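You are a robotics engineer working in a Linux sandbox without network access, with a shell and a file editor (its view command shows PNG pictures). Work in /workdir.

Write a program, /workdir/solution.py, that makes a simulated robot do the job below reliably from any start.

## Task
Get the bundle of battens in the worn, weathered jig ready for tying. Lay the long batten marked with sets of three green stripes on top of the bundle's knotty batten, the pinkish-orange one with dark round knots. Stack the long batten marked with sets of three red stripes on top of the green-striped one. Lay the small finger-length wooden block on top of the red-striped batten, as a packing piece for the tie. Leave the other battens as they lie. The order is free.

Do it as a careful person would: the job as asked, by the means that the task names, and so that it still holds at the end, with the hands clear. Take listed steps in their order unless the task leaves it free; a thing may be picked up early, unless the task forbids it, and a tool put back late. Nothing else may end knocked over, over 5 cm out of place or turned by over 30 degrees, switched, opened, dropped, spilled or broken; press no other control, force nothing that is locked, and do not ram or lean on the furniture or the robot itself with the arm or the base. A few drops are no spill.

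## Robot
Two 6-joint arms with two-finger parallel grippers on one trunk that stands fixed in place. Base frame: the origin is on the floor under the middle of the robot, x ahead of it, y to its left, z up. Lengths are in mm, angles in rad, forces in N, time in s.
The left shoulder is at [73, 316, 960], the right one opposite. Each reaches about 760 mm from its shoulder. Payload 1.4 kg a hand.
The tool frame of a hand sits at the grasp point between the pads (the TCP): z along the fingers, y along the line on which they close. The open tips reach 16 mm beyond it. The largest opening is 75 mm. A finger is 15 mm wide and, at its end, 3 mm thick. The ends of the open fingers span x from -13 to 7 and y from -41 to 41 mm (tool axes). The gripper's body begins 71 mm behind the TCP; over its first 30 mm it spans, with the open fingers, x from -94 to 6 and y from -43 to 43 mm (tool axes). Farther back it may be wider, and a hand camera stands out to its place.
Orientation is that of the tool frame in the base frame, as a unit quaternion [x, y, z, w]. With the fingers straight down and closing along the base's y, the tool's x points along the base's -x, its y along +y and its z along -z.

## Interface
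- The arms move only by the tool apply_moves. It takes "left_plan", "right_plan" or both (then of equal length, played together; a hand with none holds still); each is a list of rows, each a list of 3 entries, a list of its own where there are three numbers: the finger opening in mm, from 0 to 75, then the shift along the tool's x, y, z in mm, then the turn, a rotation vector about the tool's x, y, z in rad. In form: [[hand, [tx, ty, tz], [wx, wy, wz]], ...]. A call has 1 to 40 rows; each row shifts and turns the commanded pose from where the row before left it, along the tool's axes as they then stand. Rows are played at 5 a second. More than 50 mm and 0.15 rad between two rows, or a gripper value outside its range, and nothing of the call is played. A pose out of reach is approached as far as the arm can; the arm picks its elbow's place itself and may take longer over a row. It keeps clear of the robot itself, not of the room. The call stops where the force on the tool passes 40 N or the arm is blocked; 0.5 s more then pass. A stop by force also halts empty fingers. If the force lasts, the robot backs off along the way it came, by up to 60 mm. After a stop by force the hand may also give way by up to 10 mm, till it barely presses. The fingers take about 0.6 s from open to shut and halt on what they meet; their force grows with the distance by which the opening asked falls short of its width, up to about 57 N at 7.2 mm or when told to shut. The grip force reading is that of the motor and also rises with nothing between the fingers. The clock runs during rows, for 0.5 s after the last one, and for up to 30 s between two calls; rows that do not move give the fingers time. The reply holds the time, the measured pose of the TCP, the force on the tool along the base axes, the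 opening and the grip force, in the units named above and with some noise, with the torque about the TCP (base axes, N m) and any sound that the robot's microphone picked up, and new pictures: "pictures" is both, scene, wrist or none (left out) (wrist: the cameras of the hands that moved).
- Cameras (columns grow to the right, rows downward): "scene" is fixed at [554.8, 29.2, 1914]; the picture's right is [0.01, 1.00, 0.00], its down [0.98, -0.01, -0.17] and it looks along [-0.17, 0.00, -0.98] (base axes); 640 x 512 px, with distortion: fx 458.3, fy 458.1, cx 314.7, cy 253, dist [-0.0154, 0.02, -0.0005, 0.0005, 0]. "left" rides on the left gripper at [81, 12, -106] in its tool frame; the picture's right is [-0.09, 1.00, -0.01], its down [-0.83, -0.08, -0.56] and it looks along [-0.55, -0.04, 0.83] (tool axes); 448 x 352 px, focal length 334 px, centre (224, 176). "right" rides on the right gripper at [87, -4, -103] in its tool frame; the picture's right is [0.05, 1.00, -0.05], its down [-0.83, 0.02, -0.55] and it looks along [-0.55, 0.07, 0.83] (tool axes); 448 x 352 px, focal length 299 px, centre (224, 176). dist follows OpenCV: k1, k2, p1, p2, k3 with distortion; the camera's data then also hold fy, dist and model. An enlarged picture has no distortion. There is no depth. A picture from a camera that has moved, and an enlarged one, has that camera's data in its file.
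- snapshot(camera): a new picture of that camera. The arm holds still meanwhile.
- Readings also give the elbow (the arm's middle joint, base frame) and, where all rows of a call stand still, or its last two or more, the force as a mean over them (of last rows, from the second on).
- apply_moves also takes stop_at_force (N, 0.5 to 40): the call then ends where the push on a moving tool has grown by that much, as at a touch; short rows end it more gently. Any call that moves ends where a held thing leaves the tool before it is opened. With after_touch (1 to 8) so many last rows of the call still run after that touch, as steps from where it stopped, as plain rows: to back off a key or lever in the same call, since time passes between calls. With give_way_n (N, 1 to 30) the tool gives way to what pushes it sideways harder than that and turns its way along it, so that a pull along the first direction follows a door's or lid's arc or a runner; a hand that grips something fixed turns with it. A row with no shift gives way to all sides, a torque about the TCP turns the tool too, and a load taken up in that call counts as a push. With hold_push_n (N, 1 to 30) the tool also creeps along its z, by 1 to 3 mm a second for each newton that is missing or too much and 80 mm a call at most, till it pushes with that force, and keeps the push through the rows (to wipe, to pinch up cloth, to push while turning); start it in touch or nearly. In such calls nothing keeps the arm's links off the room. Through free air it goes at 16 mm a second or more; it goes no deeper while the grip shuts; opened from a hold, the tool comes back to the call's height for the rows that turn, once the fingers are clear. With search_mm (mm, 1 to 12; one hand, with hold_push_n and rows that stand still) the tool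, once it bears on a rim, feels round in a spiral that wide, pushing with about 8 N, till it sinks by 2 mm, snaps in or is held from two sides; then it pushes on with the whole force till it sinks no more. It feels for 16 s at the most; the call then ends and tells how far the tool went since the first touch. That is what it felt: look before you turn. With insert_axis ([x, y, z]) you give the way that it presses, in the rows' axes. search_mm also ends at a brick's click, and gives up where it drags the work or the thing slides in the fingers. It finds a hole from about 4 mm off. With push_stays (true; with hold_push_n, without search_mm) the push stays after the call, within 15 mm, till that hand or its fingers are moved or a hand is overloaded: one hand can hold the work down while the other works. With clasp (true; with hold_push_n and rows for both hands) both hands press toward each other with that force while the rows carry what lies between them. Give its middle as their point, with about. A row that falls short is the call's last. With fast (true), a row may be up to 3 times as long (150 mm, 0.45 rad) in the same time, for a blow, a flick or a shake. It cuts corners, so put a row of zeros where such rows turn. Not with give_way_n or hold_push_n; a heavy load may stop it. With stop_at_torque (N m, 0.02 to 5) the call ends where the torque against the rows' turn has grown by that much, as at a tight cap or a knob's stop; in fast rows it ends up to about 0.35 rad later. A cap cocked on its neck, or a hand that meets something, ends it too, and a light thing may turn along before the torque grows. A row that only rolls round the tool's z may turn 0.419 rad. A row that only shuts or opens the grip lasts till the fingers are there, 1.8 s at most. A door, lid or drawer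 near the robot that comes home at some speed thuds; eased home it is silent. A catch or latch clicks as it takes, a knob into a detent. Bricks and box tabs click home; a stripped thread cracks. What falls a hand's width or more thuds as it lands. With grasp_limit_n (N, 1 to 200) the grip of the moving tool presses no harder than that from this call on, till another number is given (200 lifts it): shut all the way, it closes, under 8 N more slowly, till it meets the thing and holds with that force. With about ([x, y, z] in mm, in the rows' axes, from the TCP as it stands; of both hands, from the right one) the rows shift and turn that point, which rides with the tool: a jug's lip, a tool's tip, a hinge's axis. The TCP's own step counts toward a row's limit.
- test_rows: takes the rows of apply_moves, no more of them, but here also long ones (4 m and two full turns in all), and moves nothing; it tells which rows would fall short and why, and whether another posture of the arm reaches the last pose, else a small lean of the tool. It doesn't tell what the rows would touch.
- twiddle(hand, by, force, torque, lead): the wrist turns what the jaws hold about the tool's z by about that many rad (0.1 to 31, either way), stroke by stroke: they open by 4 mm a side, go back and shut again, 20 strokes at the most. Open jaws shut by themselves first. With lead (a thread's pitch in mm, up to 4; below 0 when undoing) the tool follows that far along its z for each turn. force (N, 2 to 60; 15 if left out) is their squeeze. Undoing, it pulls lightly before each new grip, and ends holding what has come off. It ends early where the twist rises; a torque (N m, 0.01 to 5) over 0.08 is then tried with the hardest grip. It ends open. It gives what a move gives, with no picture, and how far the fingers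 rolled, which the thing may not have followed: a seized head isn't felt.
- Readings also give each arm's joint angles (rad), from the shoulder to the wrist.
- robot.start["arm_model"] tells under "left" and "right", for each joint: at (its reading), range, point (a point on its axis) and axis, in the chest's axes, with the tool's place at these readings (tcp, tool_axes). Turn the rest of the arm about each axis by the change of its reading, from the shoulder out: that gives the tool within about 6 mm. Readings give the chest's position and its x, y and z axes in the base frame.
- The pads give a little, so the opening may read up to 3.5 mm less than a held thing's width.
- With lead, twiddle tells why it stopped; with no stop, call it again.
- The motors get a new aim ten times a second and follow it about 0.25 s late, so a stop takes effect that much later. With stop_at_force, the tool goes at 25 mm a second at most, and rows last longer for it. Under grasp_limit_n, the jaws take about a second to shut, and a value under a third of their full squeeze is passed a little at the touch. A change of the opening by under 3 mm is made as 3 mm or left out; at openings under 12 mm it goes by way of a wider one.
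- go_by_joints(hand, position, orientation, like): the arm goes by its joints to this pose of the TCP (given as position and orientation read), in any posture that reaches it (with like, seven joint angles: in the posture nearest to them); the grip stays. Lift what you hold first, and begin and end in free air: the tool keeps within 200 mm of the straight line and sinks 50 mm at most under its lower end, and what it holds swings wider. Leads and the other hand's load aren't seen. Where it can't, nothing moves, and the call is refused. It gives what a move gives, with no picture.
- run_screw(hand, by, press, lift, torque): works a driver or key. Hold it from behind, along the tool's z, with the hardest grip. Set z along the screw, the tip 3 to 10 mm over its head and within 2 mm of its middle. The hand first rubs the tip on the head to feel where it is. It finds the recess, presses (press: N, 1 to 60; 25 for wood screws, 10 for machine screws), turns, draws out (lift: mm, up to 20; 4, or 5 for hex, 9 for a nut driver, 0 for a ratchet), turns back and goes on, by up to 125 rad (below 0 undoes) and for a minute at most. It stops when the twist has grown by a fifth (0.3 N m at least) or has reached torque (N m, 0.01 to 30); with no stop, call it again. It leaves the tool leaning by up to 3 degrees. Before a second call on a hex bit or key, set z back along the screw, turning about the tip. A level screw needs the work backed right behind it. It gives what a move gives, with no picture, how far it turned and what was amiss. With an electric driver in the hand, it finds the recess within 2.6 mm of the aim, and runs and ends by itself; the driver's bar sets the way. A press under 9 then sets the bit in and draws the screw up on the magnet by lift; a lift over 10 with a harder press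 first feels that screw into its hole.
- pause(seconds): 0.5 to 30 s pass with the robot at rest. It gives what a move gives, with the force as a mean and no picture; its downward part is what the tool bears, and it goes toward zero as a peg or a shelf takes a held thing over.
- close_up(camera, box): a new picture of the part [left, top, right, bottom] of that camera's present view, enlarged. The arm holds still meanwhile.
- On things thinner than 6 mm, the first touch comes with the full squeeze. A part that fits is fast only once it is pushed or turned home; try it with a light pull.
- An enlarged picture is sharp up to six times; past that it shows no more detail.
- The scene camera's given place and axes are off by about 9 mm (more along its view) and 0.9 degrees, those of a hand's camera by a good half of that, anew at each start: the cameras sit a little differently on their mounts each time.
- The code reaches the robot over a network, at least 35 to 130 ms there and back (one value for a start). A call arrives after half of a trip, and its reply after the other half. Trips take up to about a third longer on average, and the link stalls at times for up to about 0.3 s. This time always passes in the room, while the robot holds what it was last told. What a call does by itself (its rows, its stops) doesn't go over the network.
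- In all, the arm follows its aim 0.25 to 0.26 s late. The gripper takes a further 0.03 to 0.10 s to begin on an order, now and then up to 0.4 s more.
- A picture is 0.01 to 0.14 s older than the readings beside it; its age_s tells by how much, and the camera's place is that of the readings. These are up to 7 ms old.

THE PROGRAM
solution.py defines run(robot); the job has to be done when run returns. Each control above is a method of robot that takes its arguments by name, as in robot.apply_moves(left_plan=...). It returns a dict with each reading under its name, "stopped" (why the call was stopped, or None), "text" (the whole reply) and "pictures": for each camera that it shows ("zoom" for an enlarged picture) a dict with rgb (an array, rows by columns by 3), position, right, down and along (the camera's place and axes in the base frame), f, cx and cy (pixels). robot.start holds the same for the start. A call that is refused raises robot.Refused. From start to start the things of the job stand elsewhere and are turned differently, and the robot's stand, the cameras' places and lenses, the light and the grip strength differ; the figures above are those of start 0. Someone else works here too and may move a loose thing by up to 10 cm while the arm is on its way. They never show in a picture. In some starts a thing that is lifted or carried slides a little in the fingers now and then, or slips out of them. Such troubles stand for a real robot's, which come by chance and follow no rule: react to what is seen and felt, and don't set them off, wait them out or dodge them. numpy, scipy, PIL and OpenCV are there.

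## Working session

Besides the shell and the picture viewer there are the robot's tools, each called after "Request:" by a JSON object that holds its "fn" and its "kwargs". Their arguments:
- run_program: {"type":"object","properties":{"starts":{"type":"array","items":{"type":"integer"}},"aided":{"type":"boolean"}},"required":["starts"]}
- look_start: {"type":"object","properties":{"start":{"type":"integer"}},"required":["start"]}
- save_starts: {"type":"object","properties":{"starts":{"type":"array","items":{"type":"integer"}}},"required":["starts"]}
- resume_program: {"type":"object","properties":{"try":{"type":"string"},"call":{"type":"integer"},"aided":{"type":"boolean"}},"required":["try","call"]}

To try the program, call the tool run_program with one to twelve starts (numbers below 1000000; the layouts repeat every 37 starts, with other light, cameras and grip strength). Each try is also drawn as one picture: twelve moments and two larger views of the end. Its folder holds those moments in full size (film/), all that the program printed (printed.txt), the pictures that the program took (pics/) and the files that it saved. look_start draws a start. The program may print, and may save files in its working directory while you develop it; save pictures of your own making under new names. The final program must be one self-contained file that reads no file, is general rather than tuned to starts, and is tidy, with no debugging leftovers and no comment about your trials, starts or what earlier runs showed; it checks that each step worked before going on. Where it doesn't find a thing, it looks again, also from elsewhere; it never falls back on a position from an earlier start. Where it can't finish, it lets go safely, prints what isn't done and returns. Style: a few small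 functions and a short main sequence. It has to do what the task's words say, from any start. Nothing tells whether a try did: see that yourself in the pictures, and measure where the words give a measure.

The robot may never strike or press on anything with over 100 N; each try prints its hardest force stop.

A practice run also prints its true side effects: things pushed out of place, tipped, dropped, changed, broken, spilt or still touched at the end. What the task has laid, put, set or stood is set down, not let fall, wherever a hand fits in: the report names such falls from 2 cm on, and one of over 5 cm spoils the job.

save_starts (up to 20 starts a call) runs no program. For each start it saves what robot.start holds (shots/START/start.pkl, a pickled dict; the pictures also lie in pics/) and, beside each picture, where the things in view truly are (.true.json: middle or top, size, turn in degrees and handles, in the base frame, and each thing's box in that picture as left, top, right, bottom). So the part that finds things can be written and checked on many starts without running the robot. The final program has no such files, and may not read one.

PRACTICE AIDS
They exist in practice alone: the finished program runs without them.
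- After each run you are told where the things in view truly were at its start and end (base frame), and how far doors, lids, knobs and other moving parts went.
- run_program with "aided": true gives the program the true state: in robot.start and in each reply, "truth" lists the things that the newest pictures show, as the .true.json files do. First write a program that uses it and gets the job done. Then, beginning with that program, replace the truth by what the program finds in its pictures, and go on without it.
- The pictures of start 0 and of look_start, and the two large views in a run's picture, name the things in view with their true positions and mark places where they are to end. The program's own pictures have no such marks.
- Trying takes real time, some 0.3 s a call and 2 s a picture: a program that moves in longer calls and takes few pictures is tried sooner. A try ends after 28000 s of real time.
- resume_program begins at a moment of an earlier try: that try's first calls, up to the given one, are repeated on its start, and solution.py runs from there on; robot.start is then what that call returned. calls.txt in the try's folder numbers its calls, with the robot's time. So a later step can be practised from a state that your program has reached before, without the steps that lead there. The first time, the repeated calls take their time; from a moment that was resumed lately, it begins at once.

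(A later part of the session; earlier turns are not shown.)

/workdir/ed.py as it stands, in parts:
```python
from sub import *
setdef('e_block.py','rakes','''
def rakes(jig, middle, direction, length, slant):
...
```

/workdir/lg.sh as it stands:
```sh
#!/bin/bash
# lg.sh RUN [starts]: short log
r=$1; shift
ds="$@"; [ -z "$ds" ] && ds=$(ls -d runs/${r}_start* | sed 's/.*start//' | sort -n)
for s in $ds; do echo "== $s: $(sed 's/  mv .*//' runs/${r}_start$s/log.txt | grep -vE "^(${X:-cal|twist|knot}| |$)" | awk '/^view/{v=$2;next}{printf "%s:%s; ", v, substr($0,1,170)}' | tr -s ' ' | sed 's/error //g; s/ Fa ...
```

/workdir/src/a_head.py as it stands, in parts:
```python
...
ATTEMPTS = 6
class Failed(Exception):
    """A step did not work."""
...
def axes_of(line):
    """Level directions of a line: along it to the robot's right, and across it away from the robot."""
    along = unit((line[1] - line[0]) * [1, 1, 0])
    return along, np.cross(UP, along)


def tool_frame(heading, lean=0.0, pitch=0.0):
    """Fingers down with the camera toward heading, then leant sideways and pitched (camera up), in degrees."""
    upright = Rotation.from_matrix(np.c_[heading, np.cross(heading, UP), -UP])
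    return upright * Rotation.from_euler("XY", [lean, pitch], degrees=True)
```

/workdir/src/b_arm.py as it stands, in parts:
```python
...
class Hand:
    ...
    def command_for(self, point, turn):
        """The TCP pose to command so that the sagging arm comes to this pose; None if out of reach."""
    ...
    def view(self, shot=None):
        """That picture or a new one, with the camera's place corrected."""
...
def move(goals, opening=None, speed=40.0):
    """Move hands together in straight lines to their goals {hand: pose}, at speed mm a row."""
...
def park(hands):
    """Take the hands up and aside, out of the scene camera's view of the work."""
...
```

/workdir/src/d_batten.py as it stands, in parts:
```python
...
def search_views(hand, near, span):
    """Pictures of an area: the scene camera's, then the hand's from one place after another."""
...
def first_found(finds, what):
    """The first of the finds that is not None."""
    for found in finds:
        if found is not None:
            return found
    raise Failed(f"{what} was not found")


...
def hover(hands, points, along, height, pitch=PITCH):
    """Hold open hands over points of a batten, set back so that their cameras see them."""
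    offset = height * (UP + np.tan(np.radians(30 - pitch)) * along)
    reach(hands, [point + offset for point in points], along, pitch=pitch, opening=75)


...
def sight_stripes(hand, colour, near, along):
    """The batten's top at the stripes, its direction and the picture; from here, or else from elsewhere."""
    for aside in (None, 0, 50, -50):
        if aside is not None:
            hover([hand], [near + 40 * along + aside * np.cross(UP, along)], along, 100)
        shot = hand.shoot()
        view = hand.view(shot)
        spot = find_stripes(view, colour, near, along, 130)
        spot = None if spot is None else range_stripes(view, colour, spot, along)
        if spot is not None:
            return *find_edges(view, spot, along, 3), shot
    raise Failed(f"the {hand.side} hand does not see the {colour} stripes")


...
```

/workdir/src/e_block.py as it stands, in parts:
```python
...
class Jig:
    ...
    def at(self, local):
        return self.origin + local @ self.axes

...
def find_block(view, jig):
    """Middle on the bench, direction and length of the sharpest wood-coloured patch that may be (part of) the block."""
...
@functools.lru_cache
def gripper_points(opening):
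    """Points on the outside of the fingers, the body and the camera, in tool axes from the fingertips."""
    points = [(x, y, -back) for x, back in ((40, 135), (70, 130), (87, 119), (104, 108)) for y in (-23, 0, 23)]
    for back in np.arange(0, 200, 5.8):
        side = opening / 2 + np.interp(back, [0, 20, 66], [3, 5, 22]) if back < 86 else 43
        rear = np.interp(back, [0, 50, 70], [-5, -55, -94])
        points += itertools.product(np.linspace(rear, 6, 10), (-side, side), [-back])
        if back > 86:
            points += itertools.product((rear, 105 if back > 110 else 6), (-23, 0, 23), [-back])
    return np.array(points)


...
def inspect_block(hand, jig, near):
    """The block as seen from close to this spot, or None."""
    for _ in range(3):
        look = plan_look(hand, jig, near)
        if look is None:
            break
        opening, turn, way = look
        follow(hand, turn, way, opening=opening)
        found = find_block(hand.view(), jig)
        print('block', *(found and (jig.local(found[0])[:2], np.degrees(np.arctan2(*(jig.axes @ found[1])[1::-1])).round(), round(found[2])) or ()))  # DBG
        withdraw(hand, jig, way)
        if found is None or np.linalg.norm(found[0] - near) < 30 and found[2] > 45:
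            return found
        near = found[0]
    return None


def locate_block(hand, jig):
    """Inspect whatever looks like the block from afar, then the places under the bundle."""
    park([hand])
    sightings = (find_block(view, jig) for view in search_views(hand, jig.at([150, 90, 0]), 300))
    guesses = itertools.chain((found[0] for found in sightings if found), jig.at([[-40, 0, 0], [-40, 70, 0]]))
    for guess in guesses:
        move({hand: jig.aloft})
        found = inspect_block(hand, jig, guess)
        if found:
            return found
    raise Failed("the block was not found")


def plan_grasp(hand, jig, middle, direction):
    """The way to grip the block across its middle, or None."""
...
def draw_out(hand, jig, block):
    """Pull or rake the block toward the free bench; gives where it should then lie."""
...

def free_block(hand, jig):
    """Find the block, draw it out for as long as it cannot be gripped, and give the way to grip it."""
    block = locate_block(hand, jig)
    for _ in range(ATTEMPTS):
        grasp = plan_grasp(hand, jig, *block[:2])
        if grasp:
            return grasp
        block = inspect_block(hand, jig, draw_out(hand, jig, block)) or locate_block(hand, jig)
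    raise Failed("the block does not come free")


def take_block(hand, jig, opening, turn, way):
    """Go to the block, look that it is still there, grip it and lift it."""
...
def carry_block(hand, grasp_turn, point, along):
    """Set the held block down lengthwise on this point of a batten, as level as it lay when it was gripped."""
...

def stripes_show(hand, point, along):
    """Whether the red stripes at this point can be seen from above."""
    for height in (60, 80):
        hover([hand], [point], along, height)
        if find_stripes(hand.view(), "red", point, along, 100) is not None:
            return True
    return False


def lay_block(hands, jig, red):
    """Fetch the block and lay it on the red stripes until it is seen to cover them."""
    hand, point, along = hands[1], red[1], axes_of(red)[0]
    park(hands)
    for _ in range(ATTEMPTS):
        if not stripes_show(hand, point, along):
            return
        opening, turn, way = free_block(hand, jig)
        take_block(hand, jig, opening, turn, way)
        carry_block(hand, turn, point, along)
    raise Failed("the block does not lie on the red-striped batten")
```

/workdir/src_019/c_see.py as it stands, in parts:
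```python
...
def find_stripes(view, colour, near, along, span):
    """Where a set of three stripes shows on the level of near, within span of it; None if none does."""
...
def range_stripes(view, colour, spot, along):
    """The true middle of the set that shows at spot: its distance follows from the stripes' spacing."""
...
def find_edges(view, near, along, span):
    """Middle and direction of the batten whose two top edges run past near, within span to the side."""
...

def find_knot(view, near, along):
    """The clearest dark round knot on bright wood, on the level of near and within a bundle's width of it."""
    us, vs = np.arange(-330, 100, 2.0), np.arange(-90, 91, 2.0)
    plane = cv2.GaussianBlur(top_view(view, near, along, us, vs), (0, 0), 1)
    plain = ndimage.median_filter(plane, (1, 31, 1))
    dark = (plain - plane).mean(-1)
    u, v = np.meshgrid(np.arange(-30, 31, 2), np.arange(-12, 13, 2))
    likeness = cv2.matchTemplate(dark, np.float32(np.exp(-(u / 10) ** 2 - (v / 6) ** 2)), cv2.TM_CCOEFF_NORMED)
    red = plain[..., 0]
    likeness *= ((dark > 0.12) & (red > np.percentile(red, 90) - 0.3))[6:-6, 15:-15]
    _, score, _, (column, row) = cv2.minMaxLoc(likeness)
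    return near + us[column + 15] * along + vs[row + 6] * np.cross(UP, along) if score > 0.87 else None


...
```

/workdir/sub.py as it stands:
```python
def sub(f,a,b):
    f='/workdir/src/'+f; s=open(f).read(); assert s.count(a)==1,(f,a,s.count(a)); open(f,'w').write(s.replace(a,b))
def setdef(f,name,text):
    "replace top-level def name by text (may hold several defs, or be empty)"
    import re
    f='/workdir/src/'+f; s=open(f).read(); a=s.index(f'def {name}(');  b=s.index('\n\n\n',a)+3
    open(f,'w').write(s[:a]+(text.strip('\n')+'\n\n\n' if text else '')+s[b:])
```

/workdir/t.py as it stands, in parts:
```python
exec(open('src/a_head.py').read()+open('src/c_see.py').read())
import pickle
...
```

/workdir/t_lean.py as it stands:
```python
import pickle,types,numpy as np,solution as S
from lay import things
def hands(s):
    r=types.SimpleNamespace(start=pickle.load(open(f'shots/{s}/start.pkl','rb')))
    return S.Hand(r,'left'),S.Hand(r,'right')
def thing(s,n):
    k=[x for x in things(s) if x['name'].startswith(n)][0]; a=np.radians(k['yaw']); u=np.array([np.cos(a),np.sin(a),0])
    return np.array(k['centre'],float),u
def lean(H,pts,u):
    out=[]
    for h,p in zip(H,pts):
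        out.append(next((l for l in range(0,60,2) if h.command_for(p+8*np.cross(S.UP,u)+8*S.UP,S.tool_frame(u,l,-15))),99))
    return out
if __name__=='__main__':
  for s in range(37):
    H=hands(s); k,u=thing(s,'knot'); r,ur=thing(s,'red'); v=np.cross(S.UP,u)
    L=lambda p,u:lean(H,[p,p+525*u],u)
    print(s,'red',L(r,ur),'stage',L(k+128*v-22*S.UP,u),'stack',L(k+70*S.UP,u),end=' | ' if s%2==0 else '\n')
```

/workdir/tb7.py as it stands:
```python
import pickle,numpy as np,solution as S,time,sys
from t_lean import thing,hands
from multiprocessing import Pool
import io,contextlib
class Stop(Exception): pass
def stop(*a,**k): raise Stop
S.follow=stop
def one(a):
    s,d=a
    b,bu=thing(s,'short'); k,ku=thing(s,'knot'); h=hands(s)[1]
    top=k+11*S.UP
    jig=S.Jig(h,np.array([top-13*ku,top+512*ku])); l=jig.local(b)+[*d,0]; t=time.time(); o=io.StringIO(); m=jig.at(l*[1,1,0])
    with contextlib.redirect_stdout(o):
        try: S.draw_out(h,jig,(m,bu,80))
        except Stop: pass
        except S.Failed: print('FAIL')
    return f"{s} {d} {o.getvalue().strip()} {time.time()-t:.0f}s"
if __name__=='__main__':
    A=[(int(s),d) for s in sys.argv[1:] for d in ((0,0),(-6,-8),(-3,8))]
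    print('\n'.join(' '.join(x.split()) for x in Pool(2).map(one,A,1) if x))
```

```bash
cd /workdir && cp -r src src_033 && cat > /tmp/e1.py <<'EOF'
import sys; sys.path.insert(0,'/workdir')
from sub import *
sub('c_see.py','''def find_knot(view''','''def read_stripes(view, colour, near, along):
    """Middle and direction of the batten's top at the stripes that show near a point; None if none do."""
    spot = find_stripes(view, colour, near, along, 130)
    spot = None if spot is None else range_stripes(view, colour, spot, along)
    return None if spot is None else find_edges(view, spot, along, 3)


def find_knot(view''')
sub('d_batten.py','''        view = hand.view(shot)
        spot = find_stripes(view, colour, near, along, 130)
        spot = None if spot is None else range_stripes(view, colour, spot, along)
        if spot is not None:
            return *find_edges(view, spot, along, 3), shot
''','''        found = read_stripes(hand.view(shot), colour, near, along)
        if found:
            return *found, shot
''')
setdef('e_block.py','gripper_points','''
def gripper_points(opening):
    """Points all round the fingers, the body and the camera, in tool axes from the fingertips."""
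    points = [(x, y, -back) for x, back in ((40, 135), (70, 130), (87, 119), (104, 108)) for y in (-23, 0, 23)]
    for back in np.arange(0, 200, 5.8):
        side = opening / 2 + np.interp(back, [0, 20, 66], [3, 5, 22]) if back < 86 else 43
        rear, front = np.interp(back, [0, 50, 70], [-5, -55, -94]), 105 if back > 110 else 6
        points += itertools.product(np.linspace(rear, 6, 10), (-side, side), [-back])
        points += itertools.product((rear, front), np.linspace(-0.55, 0.55, 5) * side, [-back])
    return np.array(points)
''')
setdef('e_block.py','free_block','')
setdef('e_block.py','stripes_show','''
def find_seat(hand, near, along):
    """The middle of the red stripes near this point, as seen from above; None if they are covered."""
    for height in (50, 80):
        hover([hand], [near], along, height)
        found = read_stripes(hand.view(), "red", near, along)
        if found:
            print('seat', found[0] - near)  # DBG
            return found[0]
    return None
''')
setdef('e_block.py','lay_block','''
def lay_block(hands, jig, red):
    """Draw the block out until it can be gripped, and lay it on the red stripes until it is seen to cover them."""
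    hand, seat, along, near = hands[1], red[1], axes_of(red)[0], None
    park(hands)
    for _ in range(2 * ATTEMPTS):
        seat = find_seat(hand, seat, along)
        if seat is None:
            return
        block = locate_block(hand, jig, near)
        grasp = plan_grasp(hand, jig, *block[:2])
        near = None if grasp else draw_out(hand, jig, block)
        if grasp:
            take_block(hand, jig, *grasp)
            carry_block(hand, grasp[1], seat, along)
    raise Failed("the block does not lie on the red-striped batten")
''')
setdef('e_block.py','locate_block','''
def block_guesses(hand, jig, near):
    """Where to look for the block: where it should be, wherever it seems to show from afar, then under the bundle."""
    if near is not None:
        yield near
    park([hand])
    sightings = (find_block(view, jig) for view in search_views(hand, jig.at([150, 90, 0]), 300))
    yield from (found[0] for found in sightings if found)
    yield from jig.at([[-40, 0, 0], [-40, 70, 0]])
''')
sub('e_block.py','block = locate_block(hand, jig, near)','block = first_found((inspect_block(hand, jig, guess) for guess in block_guesses(hand, jig, near)), "the block")')
sub('e_block.py','''    """The block as seen from close to this spot, or None."""
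''','''    """The block as seen from close to this spot, or None."""
    move({hand: jig.aloft})
''')
EOF
python /tmp/e1.py && ./build.sh && nproc && OMP_NUM_THREADS=1 python tb7.py 42 5 14 31 35 18 6 22 34
```

```text
900 solution.py
2
42 (0, 0) way0 [ 9. -49.] 8.8 13 25 [-26. 134. 12.] hlp [-180. -12. 30.] low 47.0 41s
42 (-6, -8) way0 [ 9. -49.] 9.2 21 25 [-34. 125. 12.] hlp [-90. -60. -15.] low 30.0 41s
42 (-3, 8) way0 [ 9. -49.] 8.7 19 0 [-31. 141. 12.] hlp [-75. -48. -30.] low 34.0 43s
5 (0, 0) way0 [ 9. -49.] 7.5 23 25 [-30. 132. 12.] hlp [-165. -12. 30.] low 47.0 14s
5 (-6, -8) way0 [ 9. -49.] 8.6 17 25 [-36. 124. 12.] hlp [-135. -48. 30.] low 25.0 36s
5 (-3, 8) way0 [ 9. -49.] 7.4 20 25 [-35. 139. 12.] hlp [-165. -12. 30.] low 47.0 14s
14 (0, 0) way75 [149. -20.] 8.1 1 50 [-39. 38. 8.] hlp [179. 0. 42.] low 31.0 20s
14 (-6, -8) way0 [ 9. -49.] 10.2 11 25 [-31. 65. 12.] hlp [-75. -60. -30.] low 27.0 22s
14 (-3, 8) way75 [152. -28.] 9.0 1 50 [-39. 46. 8.] hlp [179. 0. 42.] low 31.0 30s
31 (0, 0) way0 [ 9. -49.] 12.6 23 25 [-34. 127. 12.] hlp [-90. -60. -15.] low 30.0 38s
31 (-6, -8) way0 [ 9. -49.] 13.3 14 25 [-40. 119. 12.] hlp [-105. -60. 0.] low 32.0 32s
31 (-3, 8) way0 [ 9. -49.] 12.6 20 25 [-37. 135. 12.] hlp [-90. -60. -15.] low 30.0 39s
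35 (0, 0) way0 [100. 0.] 4.3 16 125 [-103. -18. 12.] hlp [-180. -36. -0.] low 47.0 2s
35 (-6, -8) way0 [100. 0.] 3.7 17 125 [-115. -20. 12.] hlp [ -0. 36. -15.] low 44.0 2s
35 (-3, 8) way0 [100. 0.] 4.5 18 75 [-119. 2. 12.] hlp [-0. 60. -0.] low 32.0 1s
18 (0, 0) way0 [100. -0.] 3.4 20 100 [-117. -40. 12.] hlp [-180. -24. -0.] low 52.0 2s
18 (-6, -8) way0 [100. -0.] 3.2 22 125 [-130. -43. 12.] hlp [-180. -24. -0.] low 52.0 2s
18 (-3, 8) way0 [100. -0.] 3.5 25 150 [-127. -27. 12.] hlp [-180. -36. 0.] low 47.0 2s
6 (0, 0) way75 [131. -3.] 1.4 16 25 [-11. 30. 10.] hlp [-173. 10. 38.] low 32.0 4s
6 (-6, -8) way75 [137. 5.] 2.2 10 25 [-18. 23. 8.] hlp [-179. 0. 42.] low 31.0 1s
6 (-3, 8) way75 [134. -11.] 2.1 14 25 [-14. 38. 10.] hlp [-173. 10. 38.] low 32.0 4s
22 (0, 0) way75 [155. 64.] 4.4 5 50 [-35. -30. 8.] hlp [176. -0. 42.] low 31.0 1s
22 (-6, -8) way75 [161. 72.] 5.6 4 50 [-40. -37. 8.] hlp [170. 0. 42.] low 31.0 1s
22 (-3, 8) way75 [158. 56.] 5.1 5 50 [-35. -22. 8.] hlp [176. -0. 42.] low 31.0 1s
34 (0, 0) way0 [100. 0.] 3.0 15 50 [ 11. -13. 12.] hlp [15. 36. -0.] low 47.0 3s
34 (-6, -8) way0 [100. 0.] 2.6 19 75 [ 5. -21. 12.] hlp [ 0. 36. -0.] low 47.0 3s
34 (-3, 8) way0 [100. 0.] 3.1 17 25 [ 8. -5. 12.] hlp [15. 48. -0.] low 40.0 3s
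```

Request:
{"fn": "run_program", "kwargs": {"starts": [76,52,53,91,56,57,60,61]}}

```text
start 76: the program ran to its end; ended at 238 s after 166 calls; force stops 0; side effects: none; picture: runs/034_start76/film.png
truly, at the start (base frame, mm): green-marked batten middle [540.0, 398.0, 879.0], turned -91.0 degrees; knotty batten middle [471.0, 386.0, 857.0], turned -92.0 degrees; red-marked batten middle [600.0, 388.0, 835.0], turned -91.0 degrees; short batten end middle [546.0, -314.0, 775.0], turned 98.0 degrees; wooden batten middle [471.0, 390.0, 835.0], turned -92.0 degrees; wooden batten middle [504.0, 389.0, 857.0], turned -92.0 degrees; wooden batten middle [504.0, 386.0, 835.0], turned -92.0 degrees; wooden batten middle [537.0, 400.0, 857.0], turned -92.0 degrees; wooden batten middle [537.0, 381.0, 835.0], turned -92.0 degrees
truly, at the end (base frame, mm): green-marked batten middle [471.0, 400.0, 879.0], turned -92.0 degrees; knotty batten middle [471.0, 386.0, 857.0], turned -92.0 degrees; red-marked batten middle [470.0, 397.0, 901.0], turned -92.0 degrees; short batten end middle [451.0, -123.0, 923.0], turned 88.0 degrees; wooden batten middle [471.0, 390.0, 835.0], turned -92.0 degrees; wooden batten middle [504.0, 389.0, 857.0], turned -92.0 degrees; wooden batten middle [504.0, 386.0, 835.0], turned -92.0 degrees; wooden batten middle [537.0, 400.0, 857.0], turned -92.0 degrees; wooden batten middle [537.0, 381.0, 835.0], turned -92.0 degrees

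start 52: the program ran to its end; ended at 209 s after 160 calls; force stops 0; side effects: none; picture: runs/034_start52/film.png
truly, at the start (base frame, mm): green-marked batten middle [531.0, 411.0, 891.0], turned -95.0 degrees; knotty batten middle [462.0, 405.0, 869.0], turned -96.0 degrees; red-marked batten middle [630.0, 350.0, 847.0], turned -96.0 degrees; short batten end middle [377.0, -547.0, 787.0], turned -37.0 degrees; wooden batten middle [462.0, 408.0, 847.0], turned -96.0 degrees; wooden batten middle [495.0, 405.0, 869.0], turned -96.0 degrees; wooden batten middle [495.0, 401.0, 847.0], turned -96.0 degrees; wooden batten middle [529.0, 413.0, 869.0], turned -96.0 degrees; wooden batten middle [527.0, 394.0, 847.0], turned -96.0 degrees
truly, at the end (base frame, mm): green-marked batten middle [466.0, 418.0, 891.0], turned -96.0 degrees; knotty batten middle [462.0, 405.0, 869.0], turned -96.0 degrees; red-marked batten middle [466.0, 417.0, 913.0], turned -96.0 degrees; short batten end middle [405.0, -101.0, 935.0], turned 83.0 degrees; wooden batten middle [462.0, 408.0, 847.0], turned -96.0 degrees; wooden batten middle [495.0, 405.0, 869.0], turned -96.0 degrees; wooden batten middle [495.0, 401.0, 847.0], turned -96.0 degrees; wooden batten middle [529.0, 413.0, 869.0], turned -96.0 degrees; wooden batten middle [527.0, 394.0, 847.0], turned -96.0 degrees

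start 53: the program ran to its end; ended at 235 s after 174 calls; force stops 0; side effects: none; picture: runs/034_start53/film.png
truly, at the start (base frame, mm): green-marked batten middle [459.0, 439.0, 882.0], turned -88.0 degrees; knotty batten middle [391.0, 423.0, 860.0], turned -88.0 degrees; red-marked batten middle [569.0, 452.0, 838.0], turned -89.0 degrees; short batten end middle [509.0, -267.0, 778.0], turned 73.0 degrees; wooden batten middle [391.0, 427.0, 838.0], turned -88.0 degrees; wooden batten middle [424.0, 428.0, 860.0], turned -88.0 degrees; wooden batten middle [424.0, 424.0, 838.0], turned -88.0 degrees; wooden batten middle [456.0, 440.0, 860.0], turned -88.0 degrees; wooden batten middle [457.0, 422.0, 838.0], turned -88.0 degrees
truly, at the end (base frame, mm): green-marked batten middle [392.0, 436.0, 882.0], turned -88.0 degrees; knotty batten middle [391.0, 423.0, 860.0], turned -88.0 degrees; red-marked batten middle [390.0, 435.0, 904.0], turned -88.0 degrees; short batten end middle [403.0, -84.0, 926.0], turned -89.0 degrees; wooden batten middle [391.0, 427.0, 838.0], turned -88.0 degrees; wooden batten middle [424.0, 428.0, 860.0], turned -88.0 degrees; wooden batten middle [424.0, 424.0, 838.0], turned -88.0 degrees; wooden batten middle [456.0, 440.0, 860.0], turned -88.0 degrees; wooden batten middle [457.0, 422.0, 838.0], turned -88.0 degrees

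start 91: the program ran to its end; ended at 222 s after 162 calls; force stops 0; side effects: none; picture: runs/034_start91/film.png
truly, at the start (base frame, mm): green-marked batten middle [518.0, 443.0, 880.0], turned -92.0 degrees; knotty batten middle [449.0, 433.0, 858.0], turned -93.0 degrees; red-marked batten middle [578.0, 432.0, 836.0], turned -92.0 degrees; short batten end middle [511.0, -320.0, 776.0], turned 91.0 degrees; wooden batten middle [449.0, 437.0, 836.0], turned -93.0 degrees; wooden batten middle [482.0, 435.0, 858.0], turned -93.0 degrees; wooden batten middle [482.0, 432.0, 836.0], turned -93.0 degrees; wooden batten middle [515.0, 445.0, 858.0], turned -93.0 degrees; wooden batten middle [514.0, 426.0, 836.0], turned -93.0 degrees
truly, at the end (base frame, mm): green-marked batten middle [451.0, 443.0, 880.0], turned -93.0 degrees; knotty batten middle [449.0, 433.0, 858.0], turned -93.0 degrees; red-marked batten middle [450.0, 441.0, 902.0], turned -93.0 degrees; short batten end middle [418.0, -83.0, 924.0], turned 86.0 degrees; wooden batten middle [449.0, 437.0, 836.0], turned -93.0 degrees; wooden batten middle [482.0, 435.0, 858.0], turned -93.0 degrees; wooden batten middle [482.0, 432.0, 836.0], turned -93.0 degrees; wooden batten middle [515.0, 445.0, 858.0], turned -93.0 degrees; wooden batten middle [514.0, 426.0, 836.0], turned -93.0 degrees

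start 56: the program ran to its end; ended at 42 s after 55 calls; force stops 0; side effects: none; picture: runs/034_start56/film.png
truly, at the start (base frame, mm): green-marked batten middle [429.0, 463.0, 892.0], turned -83.0 degrees; knotty batten middle [363.0, 442.0, 870.0], turned -84.0 degrees; red-marked batten middle [490.0, 461.0, 848.0], turned -83.0 degrees; short batten end middle [471.0, -318.0, 788.0], turned -3.0 degrees; wooden batten middle [395.0, 449.0, 870.0], turned -84.0 degrees; wooden batten middle [362.0, 446.0, 848.0], turned -84.0 degrees; wooden batten middle [426.0, 464.0, 870.0], turned -84.0 degrees; wooden batten middle [395.0, 446.0, 848.0], turned -84.0 degrees; wooden batten middle [428.0, 446.0, 848.0], turned -84.0 degrees
truly, at the end (base frame, mm): green-marked batten middle [429.0, 463.0, 892.0], turned -83.0 degrees; knotty batten middle [363.0, 442.0, 870.0], turned -84.0 degrees; red-marked batten middle [490.0, 461.0, 848.0], turned -83.0 degrees; short batten end middle [471.0, -318.0, 788.0], turned -3.0 degrees; wooden batten middle [395.0, 449.0, 870.0], turned -84.0 degrees; wooden batten middle [426.0, 464.0, 870.0], turned -84.0 degrees; wooden batten middle [362.0, 446.0, 848.0], turned -84.0 degrees; wooden batten middle [395.0, 446.0, 848.0], turned -84.0 degrees; wooden batten middle [428.0, 446.0, 848.0], turned -84.0 degrees; wooden batten middle [701.0, 439.0, 788.0], turned -87.0 degrees; wooden batten middle [709.0, 532.0, 810.0], turned -86.0 degrees

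start 57: the program ran to its end; ended at 226 s after 168 calls; force stops 0; side effects: none; picture: runs/034_start57/film.png
truly, at the start (base frame, mm): green-marked batten middle [476.0, 456.0, 879.0], turned -86.0 degrees; knotty batten middle [409.0, 439.0, 857.0], turned -87.0 degrees; red-marked batten middle [537.0, 451.0, 835.0], turned -86.0 degrees; short batten end middle [473.0, -396.0, 775.0], turned 70.0 degrees; wooden batten middle [408.0, 443.0, 835.0], turned -87.0 degrees; wooden batten middle [441.0, 444.0, 857.0], turned -87.0 degrees; wooden batten middle [441.0, 441.0, 835.0], turned -87.0 degrees; wooden batten middle [473.0, 457.0, 857.0], turned -87.0 degrees; wooden batten middle [474.0, 439.0, 835.0], turned -87.0 degrees
truly, at the end (base frame, mm): green-marked batten middle [410.0, 453.0, 879.0], turned -87.0 degrees; knotty batten middle [409.0, 439.0, 857.0], turned -87.0 degrees; red-marked batten middle [410.0, 449.0, 901.0], turned -87.0 degrees; short batten end middle [431.0, -76.0, 923.0], turned -89.0 degrees; wooden batten middle [408.0, 443.0, 835.0], turned -87.0 degrees; wooden batten middle [441.0, 444.0, 857.0], turned -87.0 degrees; wooden batten middle [441.0, 441.0, 835.0], turned -87.0 degrees; wooden batten middle [473.0, 457.0, 857.0], turned -87.0 degrees; wooden batten middle [474.0, 439.0, 835.0], turned -87.0 degrees

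start 60: the program ran to its end; ended at 246 s after 185 calls; force stops 0; side effects: none; picture: runs/034_start60/film.png
truly, at the start (base frame, mm): green-marked batten middle [476.0, 453.0, 876.0], turned -90.0 degrees; knotty batten middle [407.0, 439.0, 854.0], turned -90.0 degrees; red-marked batten middle [536.0, 445.0, 832.0], turned -90.0 degrees; short batten end middle [640.0, -441.0, 772.0], turned -167.0 degrees; wooden batten middle [407.0, 443.0, 832.0], turned -90.0 degrees; wooden batten middle [440.0, 443.0, 854.0], turned -90.0 degrees; wooden batten middle [440.0, 440.0, 832.0], turned -90.0 degrees; wooden batten middle [473.0, 454.0, 854.0], turned -90.0 degrees; wooden batten middle [473.0, 436.0, 832.0], turned -90.0 degrees
truly, at the end (base frame, mm): green-marked batten middle [408.0, 452.0, 876.0], turned -90.0 degrees; knotty batten middle [407.0, 439.0, 854.0], turned -90.0 degrees; red-marked batten middle [407.0, 451.0, 898.0], turned -90.0 degrees; short batten end middle [402.0, -75.0, 920.0], turned -91.0 degrees; wooden batten middle [407.0, 443.0, 832.0], turned -90.0 degrees; wooden batten middle [440.0, 443.0, 854.0], turned -90.0 degrees; wooden batten middle [440.0, 440.0, 832.0], turned -90.0 degrees; wooden batten middle [473.0, 454.0, 854.0], turned -90.0 degrees; wooden batten middle [473.0, 436.0, 832.0], turned -90.0 degrees

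start 61: the program ran to its end; ended at 202 s after 159 calls; force stops 0; side effects: none; picture: runs/034_start61/film.png
truly, at the start (base frame, mm): green-marked batten middle [482.0, 394.0, 892.0], turned -93.0 degrees; knotty batten middle [413.0, 385.0, 870.0], turned -94.0 degrees; red-marked batten middle [541.0, 382.0, 848.0], turned -93.0 degrees; short batten end middle [361.0, -654.0, 788.0], turned 123.0 degrees; wooden batten middle [413.0, 389.0, 848.0], turned -94.0 degrees; wooden batten middle [446.0, 387.0, 870.0], turned -94.0 degrees; wooden batten middle [446.0, 383.0, 848.0], turned -94.0 degrees; wooden batten middle [479.0, 396.0, 870.0], turned -94.0 degrees; wooden batten middle [478.0, 377.0, 848.0], turned -94.0 degrees
truly, at the end (base frame, mm): green-marked batten middle [415.0, 400.0, 892.0], turned -94.0 degrees; knotty batten middle [413.0, 385.0, 870.0], turned -94.0 degrees; red-marked batten middle [413.0, 397.0, 914.0], turned -94.0 degrees; short batten end middle [375.0, -126.0, 936.0], turned -94.0 degrees; wooden batten middle [413.0, 389.0, 848.0], turned -94.0 degrees; wooden batten middle [446.0, 387.0, 870.0], turned -94.0 degrees; wooden batten middle [446.0, 383.0, 848.0], turned -94.0 degrees; wooden batten middle [479.0, 396.0, 870.0], turned -94.0 degrees; wooden batten middle [478.0, 377.0, 848.0], turned -94.0 degrees
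```

```bash
cd /workdir && X='zzz' N=2500 ./lg.sh 034 56; X='cal|knot|gaps|twist|gap|way75 \[ ?-?0\.|way58|relook' N=900 ./lg.sh 034 76 52 53 91 57 60 61; head -c 5000 runs/034_start56/log.txt
```

```text
== 56: 11:cal left [-1.8 0.8 5.4] [ 0.1 1. -0.1 -0.9]; 11:cal right [-6.7 -2.1 3.8] [-0.2 1. 0.2 -1. ]; 21:twist [-0.3 -0.6 -2.5 -4. -0. 0.7] 2.1 0.7; 27:knots [[-206. -66.]; 29:knotty [365.3 467.7 881.7 434.9 -64.5 881.1]; 31:knotty [365.3 467.7 881.7 434.4 -64.6 881.1]; 31:lay_batten: a place is out of reach; 31:lay_batten: a place is out of reach; 31:lay_batten: a place is out of reach; 31:lay_batten: a place is out of reach; 31:lay_batten: a place is out of reach; 31:lay_batten: a place is out of reach; 31:Not done: green-striped batten on the knotty one; red-striped batten on the green one; block on top; 31:park: a place is out of reach; 31:park: a place is out of reach; 31:park: a place is out of reach; 31:park: a place is out of reach; 31:park: a place is out of reach; 31:park: a place is out of reach; 
== 76: 37:green [65.2 71.3] [0.7 0.1]; 39:green [-2.5 -1.9] [0.3 1.2]; 45:red [129.4 133.6] [-66.8 -68.1]; 47:red [-1. -1.1] [-0.3 -0.9]; 48:seat [-1.5 1.7 -0.1]; 50:block [41.8 91. ] 12.0 80; 
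== 52: 37:green [65.2 72.8] [ 0.2 -0.2]; 39:green [ 1. -1.] [-0.3 0.3]; 45:red [169.2 168.3] [-61.8 -67.1]; 47:red [ 1. -2.] [-0. -0.7]; 48:seat [-1.7 1.9 -0.3]; 50:block [298. 25.7] 58.0 80; 
== 53: 37:green [65.7 71.9] [0. 0.2]; 39:green [-0. 0.5] [0.2 0.5]; 45:red [177.3 164.2] [-65.9 -66.8]; 47:red [-1.5 -1.5] [-0.2 -0.5]; 48:seat [-2.1 1.9 -0.2]; 50:block [32.8 96.7] 158.0 83; 51:block [31.9 97.1] 158.0 84; 
== 91: 37:green [66. 72.5] [-0.3 0.3]; 39:green [ 0. -0.5] [-0.2 0.1]; 45:red [126.4 132.5] [-64.8 -66.4]; 47:red [-1. -0.5] [-0.2 -0.2]; 48:seat [-1.4 2.1 -0.5]; 50:block [92.9 98.8] 5.0 78; 
== 57: 37:green [65.5 72.5] [-0.3 -0.2]; 39:green [ 0. -1.4] [-0.1 1.2]; 45:red [127. 133.1] [-67.2 -68.1]; 47:red [ 0. -1.5] [-0.4 -0.5]; 48:seat [-2.1 1.7 -0.6]; 50:block [178.7 13.1] 160.0 80; 
== 60: 37:green [66.2 71.8] [-0.2 -0.1]; 39:green [-1. -0.5] [0.8 0.5]; 45:red [127.8 131.7] [-67.3 -67.3]; 47:red [ 0.6 -3. ] [-0.8 -0.6]; 49:red [-0.3 -1.5] [-0.7 -0.6]; 50:seat [-0.5 1.8 -0.7]; 52:block [224.6 229.6] 103.0 81; 
== 61: 37:green [65.4 71.9] [0.1 0.9]; 39:green [-1. -1.] [0.3 0.7]; 45:red [127.3 132.4] [-66.8 -67.2]; 47:red [-1. -2.] [-0.2 -0.8]; 48:seat [-0.8 1.9 -0.8]; 50:block [385.6 30.8] 37.0 83; 
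  mv rise<park<search_batten | r [ 394. -303.  958.] e[-1.5 -0.5 -4.2] r[-0.1  0.9 -0. ] t[0. 0. 0.] ln-0 g75.0
  mv rise<park<search_batten | r [ 394. -303.  978.] e[-1.  -0.1 -2.8] r[-0.1  0.5 -0. ] t[0. 0. 0.] ln-0 g75.0
  mv stand_by<park<search_batten | l [330. 350. 995.] e[ 0.6 -1.9  1.6] r[-0.1  0.1  0. ] t[0. 0. 0.] ln0 g75.0 | r [ 330. -350.  995.] e[ 3.5 -0.3 -0.8] r[-0.5  0.  -0.3] t[0. 0. 0.] ln0 g75.0
  mv stand_by<park<search_batten | l [170. 520. 995.] e[-1.1 -2.   0.8] r[0.3 0.5 0.3] t[0. 0. 0.] ln0 g75.0 | r [ 170. -520.  995.] e[-1.4  1.1 -0.4] r[-0.5  0.7 -0.3] t[0. 0. 0.] ln0 g75.0
view 0 scene
view 1 scene
  mv stand_by<search_batten<survey | l [330. 350. 995.] e[0.2 1.2 0. ] r[-0.2 -0.5 -0.1] t[0. 0. 0.] ln0 g75.0 | r [ 330. -350.  995.] e[-0.6  1.5  1.8] r[ 0.  -0.3  0.3] t[0. 0. 0.] ln0 g75.0
  mv reach<hover<measure_batten | l [437. 386. 990.] e[-1.1 -2.6  1.6] r[ 0.1 -0.3 -0.4] t[0. 0. 0.] ln-10 g75.0 | r [ 500. -148.  990.] e[-0.9 -3.1  3.1] r[-0.3 -0.7 -0.7] t[0. 0. 0.] ln-10 g75.0
view 2 left
view 3 right
  mv reach<hover<calibrate_cameras | l [351. 466. 959.] e[ 2.6 -0.6 -1.1] r[-0.2  0.2  0.2] t[0. 0. 0.] ln0 g75.0 | r [405. -75. 946.] e[ 1.3 -1.7 -4.9] r[-0.8  0.2  0.3] t[0. 0. 0.] ln0 g75.0
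view 4 left
view 5 right
  mv reach<hover<calibrate_cameras | l [376. 469. 959.] e[-1.5  0.9  0.5] r[-0.1 -0.4  0.2] t[0. 0. 0.] ln0 g75.0 | r [430. -72. 946.] e[-2.7  0.3  1.3] r[-0.2 -0.5  0.1] t[0. 0. 0.] ln0 g75.0
view 6 left
view 7 right
  mv reach<hover<calibrate_cameras | l [445. 476. 959.] e[-3.5  1.1  0.8] r[0.4 0.  0.1] t[0. 0. 0.] ln-8 g75.0 | r [500. -65. 946.] e[-5.9 -0.5  3.2] r[ 0.  -0.  -0.3] t[0. 0. 0.] ln-8 g75.0
view 8 left
view 9 right
  mv reach<hover<calibrate_cameras | l [470. 478. 959.] e[-2.3  0.9  1.8] r[ 0.2 -0.1 -0. ] t[0. 0. 0.] ln-12 g75.0 | r [525. -63. 946.] e[-2.6  1.6  1.6] r[ 0.4 -0.1 -0.2] t[0. 0. 0.] ln-12 g75.0
view 10 left
view 11 right
cal left [-1.8  0.8  5.4] [ 0.1  1.  -0.1 -0.9]
cal right [-6.7 -2.1  3.8] [-0.2  1.   0.2 -1. ]
  mv reach<hover<measure_batten | l [431. 414. 969.] e[ 2.2  0.7 -2.2] r[-0.5 -0.2  0.2] t[0. 0. 0.] ln-4 g75.0 | r [ 486. -127.  956.] e[ 1.  -0.2 -4.5] r[-0.3 -0.3 -0.2] t[0. 0. 0.] ln-4 g75.0
view 12 left
view 13 right
  mv reach<hover<calibrate_wrists | l [ 431.  448. 1006.] e[ 0.2 -0.5 -0.2] r[ 0.3 -0.1  0.3] t[0. 0. 0.] ln-24 g75.0 | r [489. -88. 996.] e[-0.6 -0.6  1.4] r[ 0.6 -0.   0.4] t[0. 0. 0.] ln-24 g75.0
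view 14 left
view 15 right
  mv reach<hover<calibrate_wrists | l [430. 463. 951.] e[ 2.3 -0.9  5.5] r[ 0.2 -0.5  0.3] t[0. 0. 0.] ln-18 g75.0 | r [487. -73. 941.] e[ 0.7 -2.   5.1] r[-0.1 -0.5  0.2] t[0. 0. 0.] ln-18 g75.0
view 16 left
view 17 right
  mv reach<hover<calibrate_wrists | l [ 439.  375. 1006.] e[-0.2  1.5 -2.7] r[-0.2 -0.2 -0.1] t[0. 0. 0.] ln-10 g75.0 | r [ 497. -160.  996.] e[-1.4 -2.1 -4.5] r[-0.4  0.4 -0.1] t[0. 0. 0.] ln-10 g75.0
view 18 left
view 19 right
  mv reach<hover<calibrate_wrists | l [433. 430. 951.] e[0.9 0.  3.6] r[ 0.1 -0.3  0.3] t[0. 0. 0.] ln-4 g75.0 | r [ 491. -106.  941.] e[-2.  -4.9  2.7] r[-0.3 -0.2  0.1] t[0. 0. 0.] ln-4 g75.0
view 20 left
view 21 right
twist [-0.3 -0.6 -2.5 -4.  -0.   0.7] 2.1 0.7
  mv reach<hover<measure_batten | l [432. 404. 979.] e[-1.   1.5 -6.9] r[-0.5  1.  -0. ] t[0. 0. 0.] ln-6 g75.0 | r [ 487. -137.  966.] e[ 2.2  1.9 -2.2] r[ 0.  -0.4 -0.2] t[0. 0. 0.] ln-6 g75.0
view 22 left
view 23 right
  mv reach<hover<measure_batten | l [437. 430. 949.] e[-0.6  1.3 -3.1] r[0.1 0.5 0.1] t[0. 0. 0.] ln-10 g75.0 | r [ 511. -102.  949.] e[-2.8 -1.6  2.5] r[0.2 0.4 0. ] t[0. 0. 0.] ln-10 g75.0
view 24 left
view 25 right
  mv reach<hover<knot_search | l [389. 451. 984.] e[ 0.8 -1.8  0.6] r[-0.3 -0.6  0.1] t[0. 0. 0.] ln0 g75.0
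view 26 left
  mv reach<hover<knot_search | r [464. -81. 983.] e[ 1.2 -1.6 -6.2] r[0.  0.3 0.3] t[0. 0. 0.] ln-8 g75.0
view 27 right
knots [[-206.  -66.]
 [-154.  -66.]]
  mv reach<hover<find_knotty | l [371. 426. 924.] e[ 1.1  1.9 -2.5] r[-0.8  0.3 -0.2] t[0. 0. 0.] ln0 g75.0 | r [ 447. -105.  923.] e[-0.4 -1.2 -0.5] r[-0.3 -0.2 -0.4] t[0. 0. 0.] ln0 g75.0
view 28 left
view 29 right
knotty [365.3 467.7 881.7 434.9 -64.5 881.1]
  mv reach<hover<find_knotty | l [371. 426. 924.] e[ 1.   1.9 -2.5] r[-0.8  0.3 -0.2] t[0. 0. 0.] ln0 g75.0 | r [ 441. -106.  923.] e[-0.3 -2.4 -5.4] r[-0.6  0.6 -0.3] t[0. 0. 0.] ln0 g75.0
view 30 left
view 31 right
knotty [365.3 467.7 881.7 434.4 -64.6 881.1]
  mv rise<park<search_batten | l [374. 409. 993.] e[-0.8  1.  -5.8] r[-0.9  0.5 -0. ] t[0. 0. 0.] ln0 g75.0
  mv rise<park<search_batten | r [ 443. -117.  965.] e[-1.8 -0.8 -8.6] r[-0.8  0.8 -0.3] t[0. 0. 0.] ln0 g75.0
  mv stand_by<park<search_batten | l [330. 350. 995.] e[43.3 59.6 -7.4] r[ 12.6 -10.   97.4] t[0. 0. 0.] ln0 g75.0 | r [ 330. -350.  995.] e[111.  232.4 -38.7] r[12.8 -9.9 97.1] t[0. 0. 0.] ln0 g75.0
lay_batten: a place is out of reach
  mv stand_by<park<search_batten | l [330. 350. 995.] e[43.3 59.6 -7.4] r[ 12.6 -10.   97.4] t[0. 0. 0.] ln0 g75
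```

View /workdir/runs/034_start56/film.png

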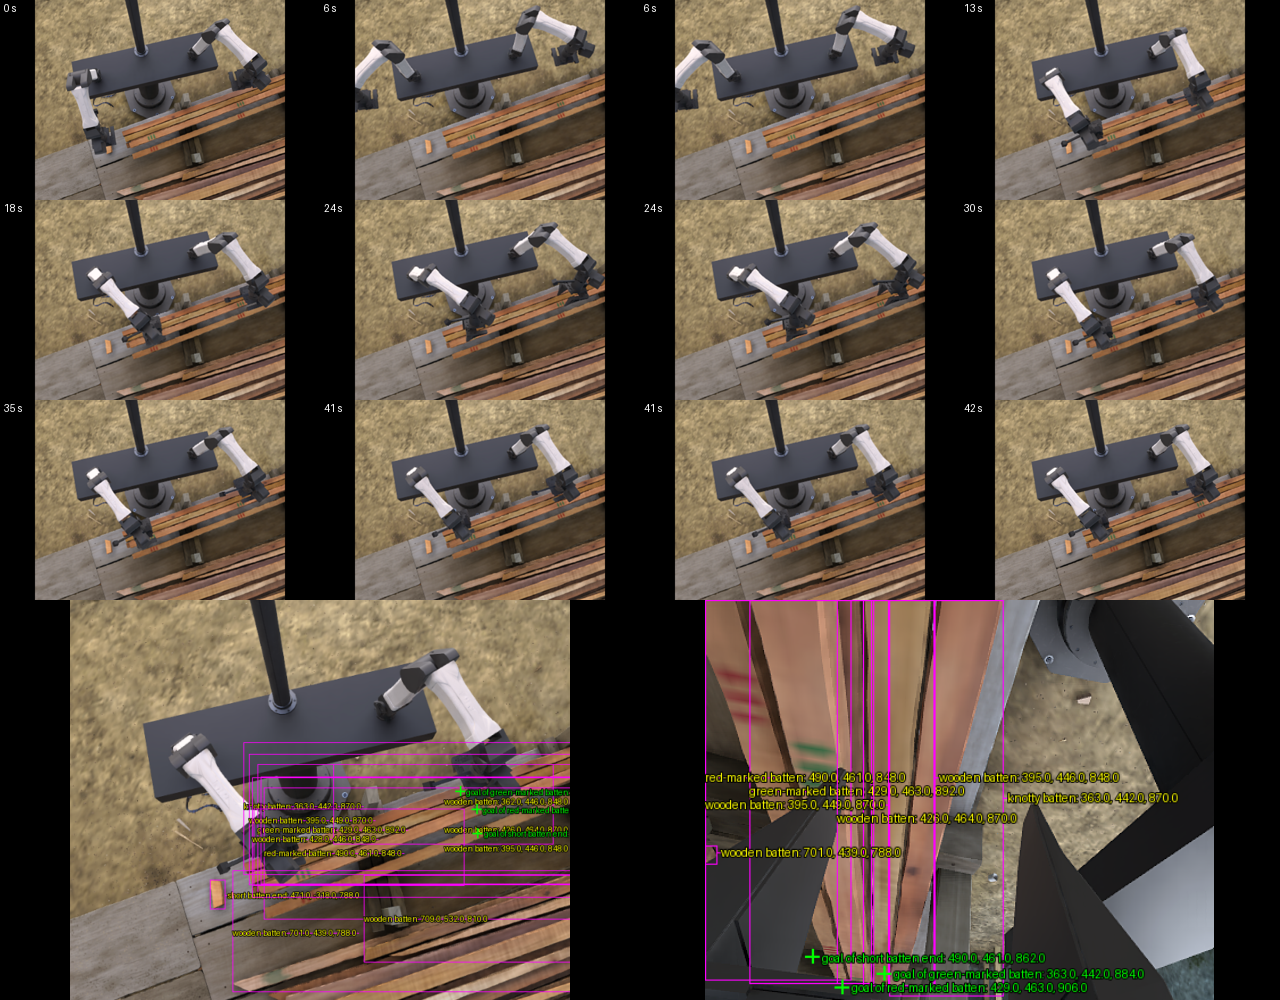

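```bash
cd /workdir && grep -h '^twist \[' runs/*/log.txt | sed 's/twist \[//; s/\].*//' | python -c "
import sys,numpy as np
a=np.array([list(map(float,l.split())) for l in sys.stdin if len(l.split())==6]); a=np.unique(a.round(0),axis=0); print(len(a),a.min(0),a.max(0),a.std(0).round(1))"
cat > /tmp/m.py <<'EOF'
import numpy as np,solution as S,itertools
from t_lean import hands
H=hands(0); print(H[1].model['range'])
def marg(h,p,t):
    o=[]
    for j in (4,5,6):
        for s in (-1,1):
            k=0
            while k<20:
                h.offsets[:]=0; h.offsets[j]=s*np.radians(k+1)
                if not h.command_for(p,t): break
                k+=1
            o.append(k)
    return o
for pitch in (0,-10,-15):
  for lean in (0,10):
    for a,b in ((330,350),(170,520)):
        print(pitch,lean,a,b,[marg(h,a*S.AHEAD+b*h.outward+995*S.UP,S.tool_frame(-S.AHEAD,-lean*h.outward[1],pitch)) for h in H])
EOF
PYTHONPATH=. python /tmp/m.py
```

```text
55 [-3. -3. -7. -4. -4. -7.] [3. 2. 4. 6. 2. 4.] [1.6 1.4 2.1 1.9 1.1 2.9]Traceback (most recent call last):
  File "/tmp/m.py", line 1, in <module>
    import numpy as np,solution as S,itertools
  File "/workdir/solution.py", line 10, in <module>
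    import cv2
ModuleNotFoundError: No module named 'cv2'
```

```bash
cd /workdir && cp /tmp/m.py tm.py && python tm.py
```

```text
[[-2.6  3. ]
 [-1.5  2.1]
 [ 0.   0. ]
 [ 0.   3.1]
 [-1.5  1.5]
 [ 0.   3.1]
 [-2.1  2.1]]
0 0 330 350 [[3, 20, 20, 20, 20, 20], [3, 20, 20, 20, 20, 20]]
0 0 170 520 [[4, 20, 20, 20, 20, 20], [4, 20, 20, 20, 20, 20]]
0 10 330 350 [[4, 20, 20, 20, 20, 20], [4, 20, 20, 20, 20, 20]]
0 10 170 520 [[12, 20, 20, 20, 20, 20], [12, 20, 20, 20, 20, 20]]
-10 0 330 350 [[13, 20, 20, 20, 20, 20], [13, 20, 20, 20, 20, 20]]
-10 0 170 520 [[8, 20, 20, 20, 20, 20], [8, 20, 20, 20, 20, 20]]
-10 10 330 350 [[15, 20, 20, 20, 20, 20], [15, 20, 20, 20, 20, 20]]
-10 10 170 520 [[16, 20, 20, 20, 20, 20], [16, 20, 20, 20, 20, 20]]
-15 0 330 350 [[18, 20, 20, 20, 20, 20], [18, 20, 20, 20, 20, 20]]
-15 0 170 520 [[9, 20, 20, 20, 20, 20], [9, 20, 20, 20, 20, 20]]
-15 10 330 350 [[20, 20, 20, 20, 20, 20], [20, 20, 20, 20, 20, 20]]
-15 10 170 520 [[18, 20, 20, 20, 20, 20], [18, 20, 20, 20, 20, 20]]
```

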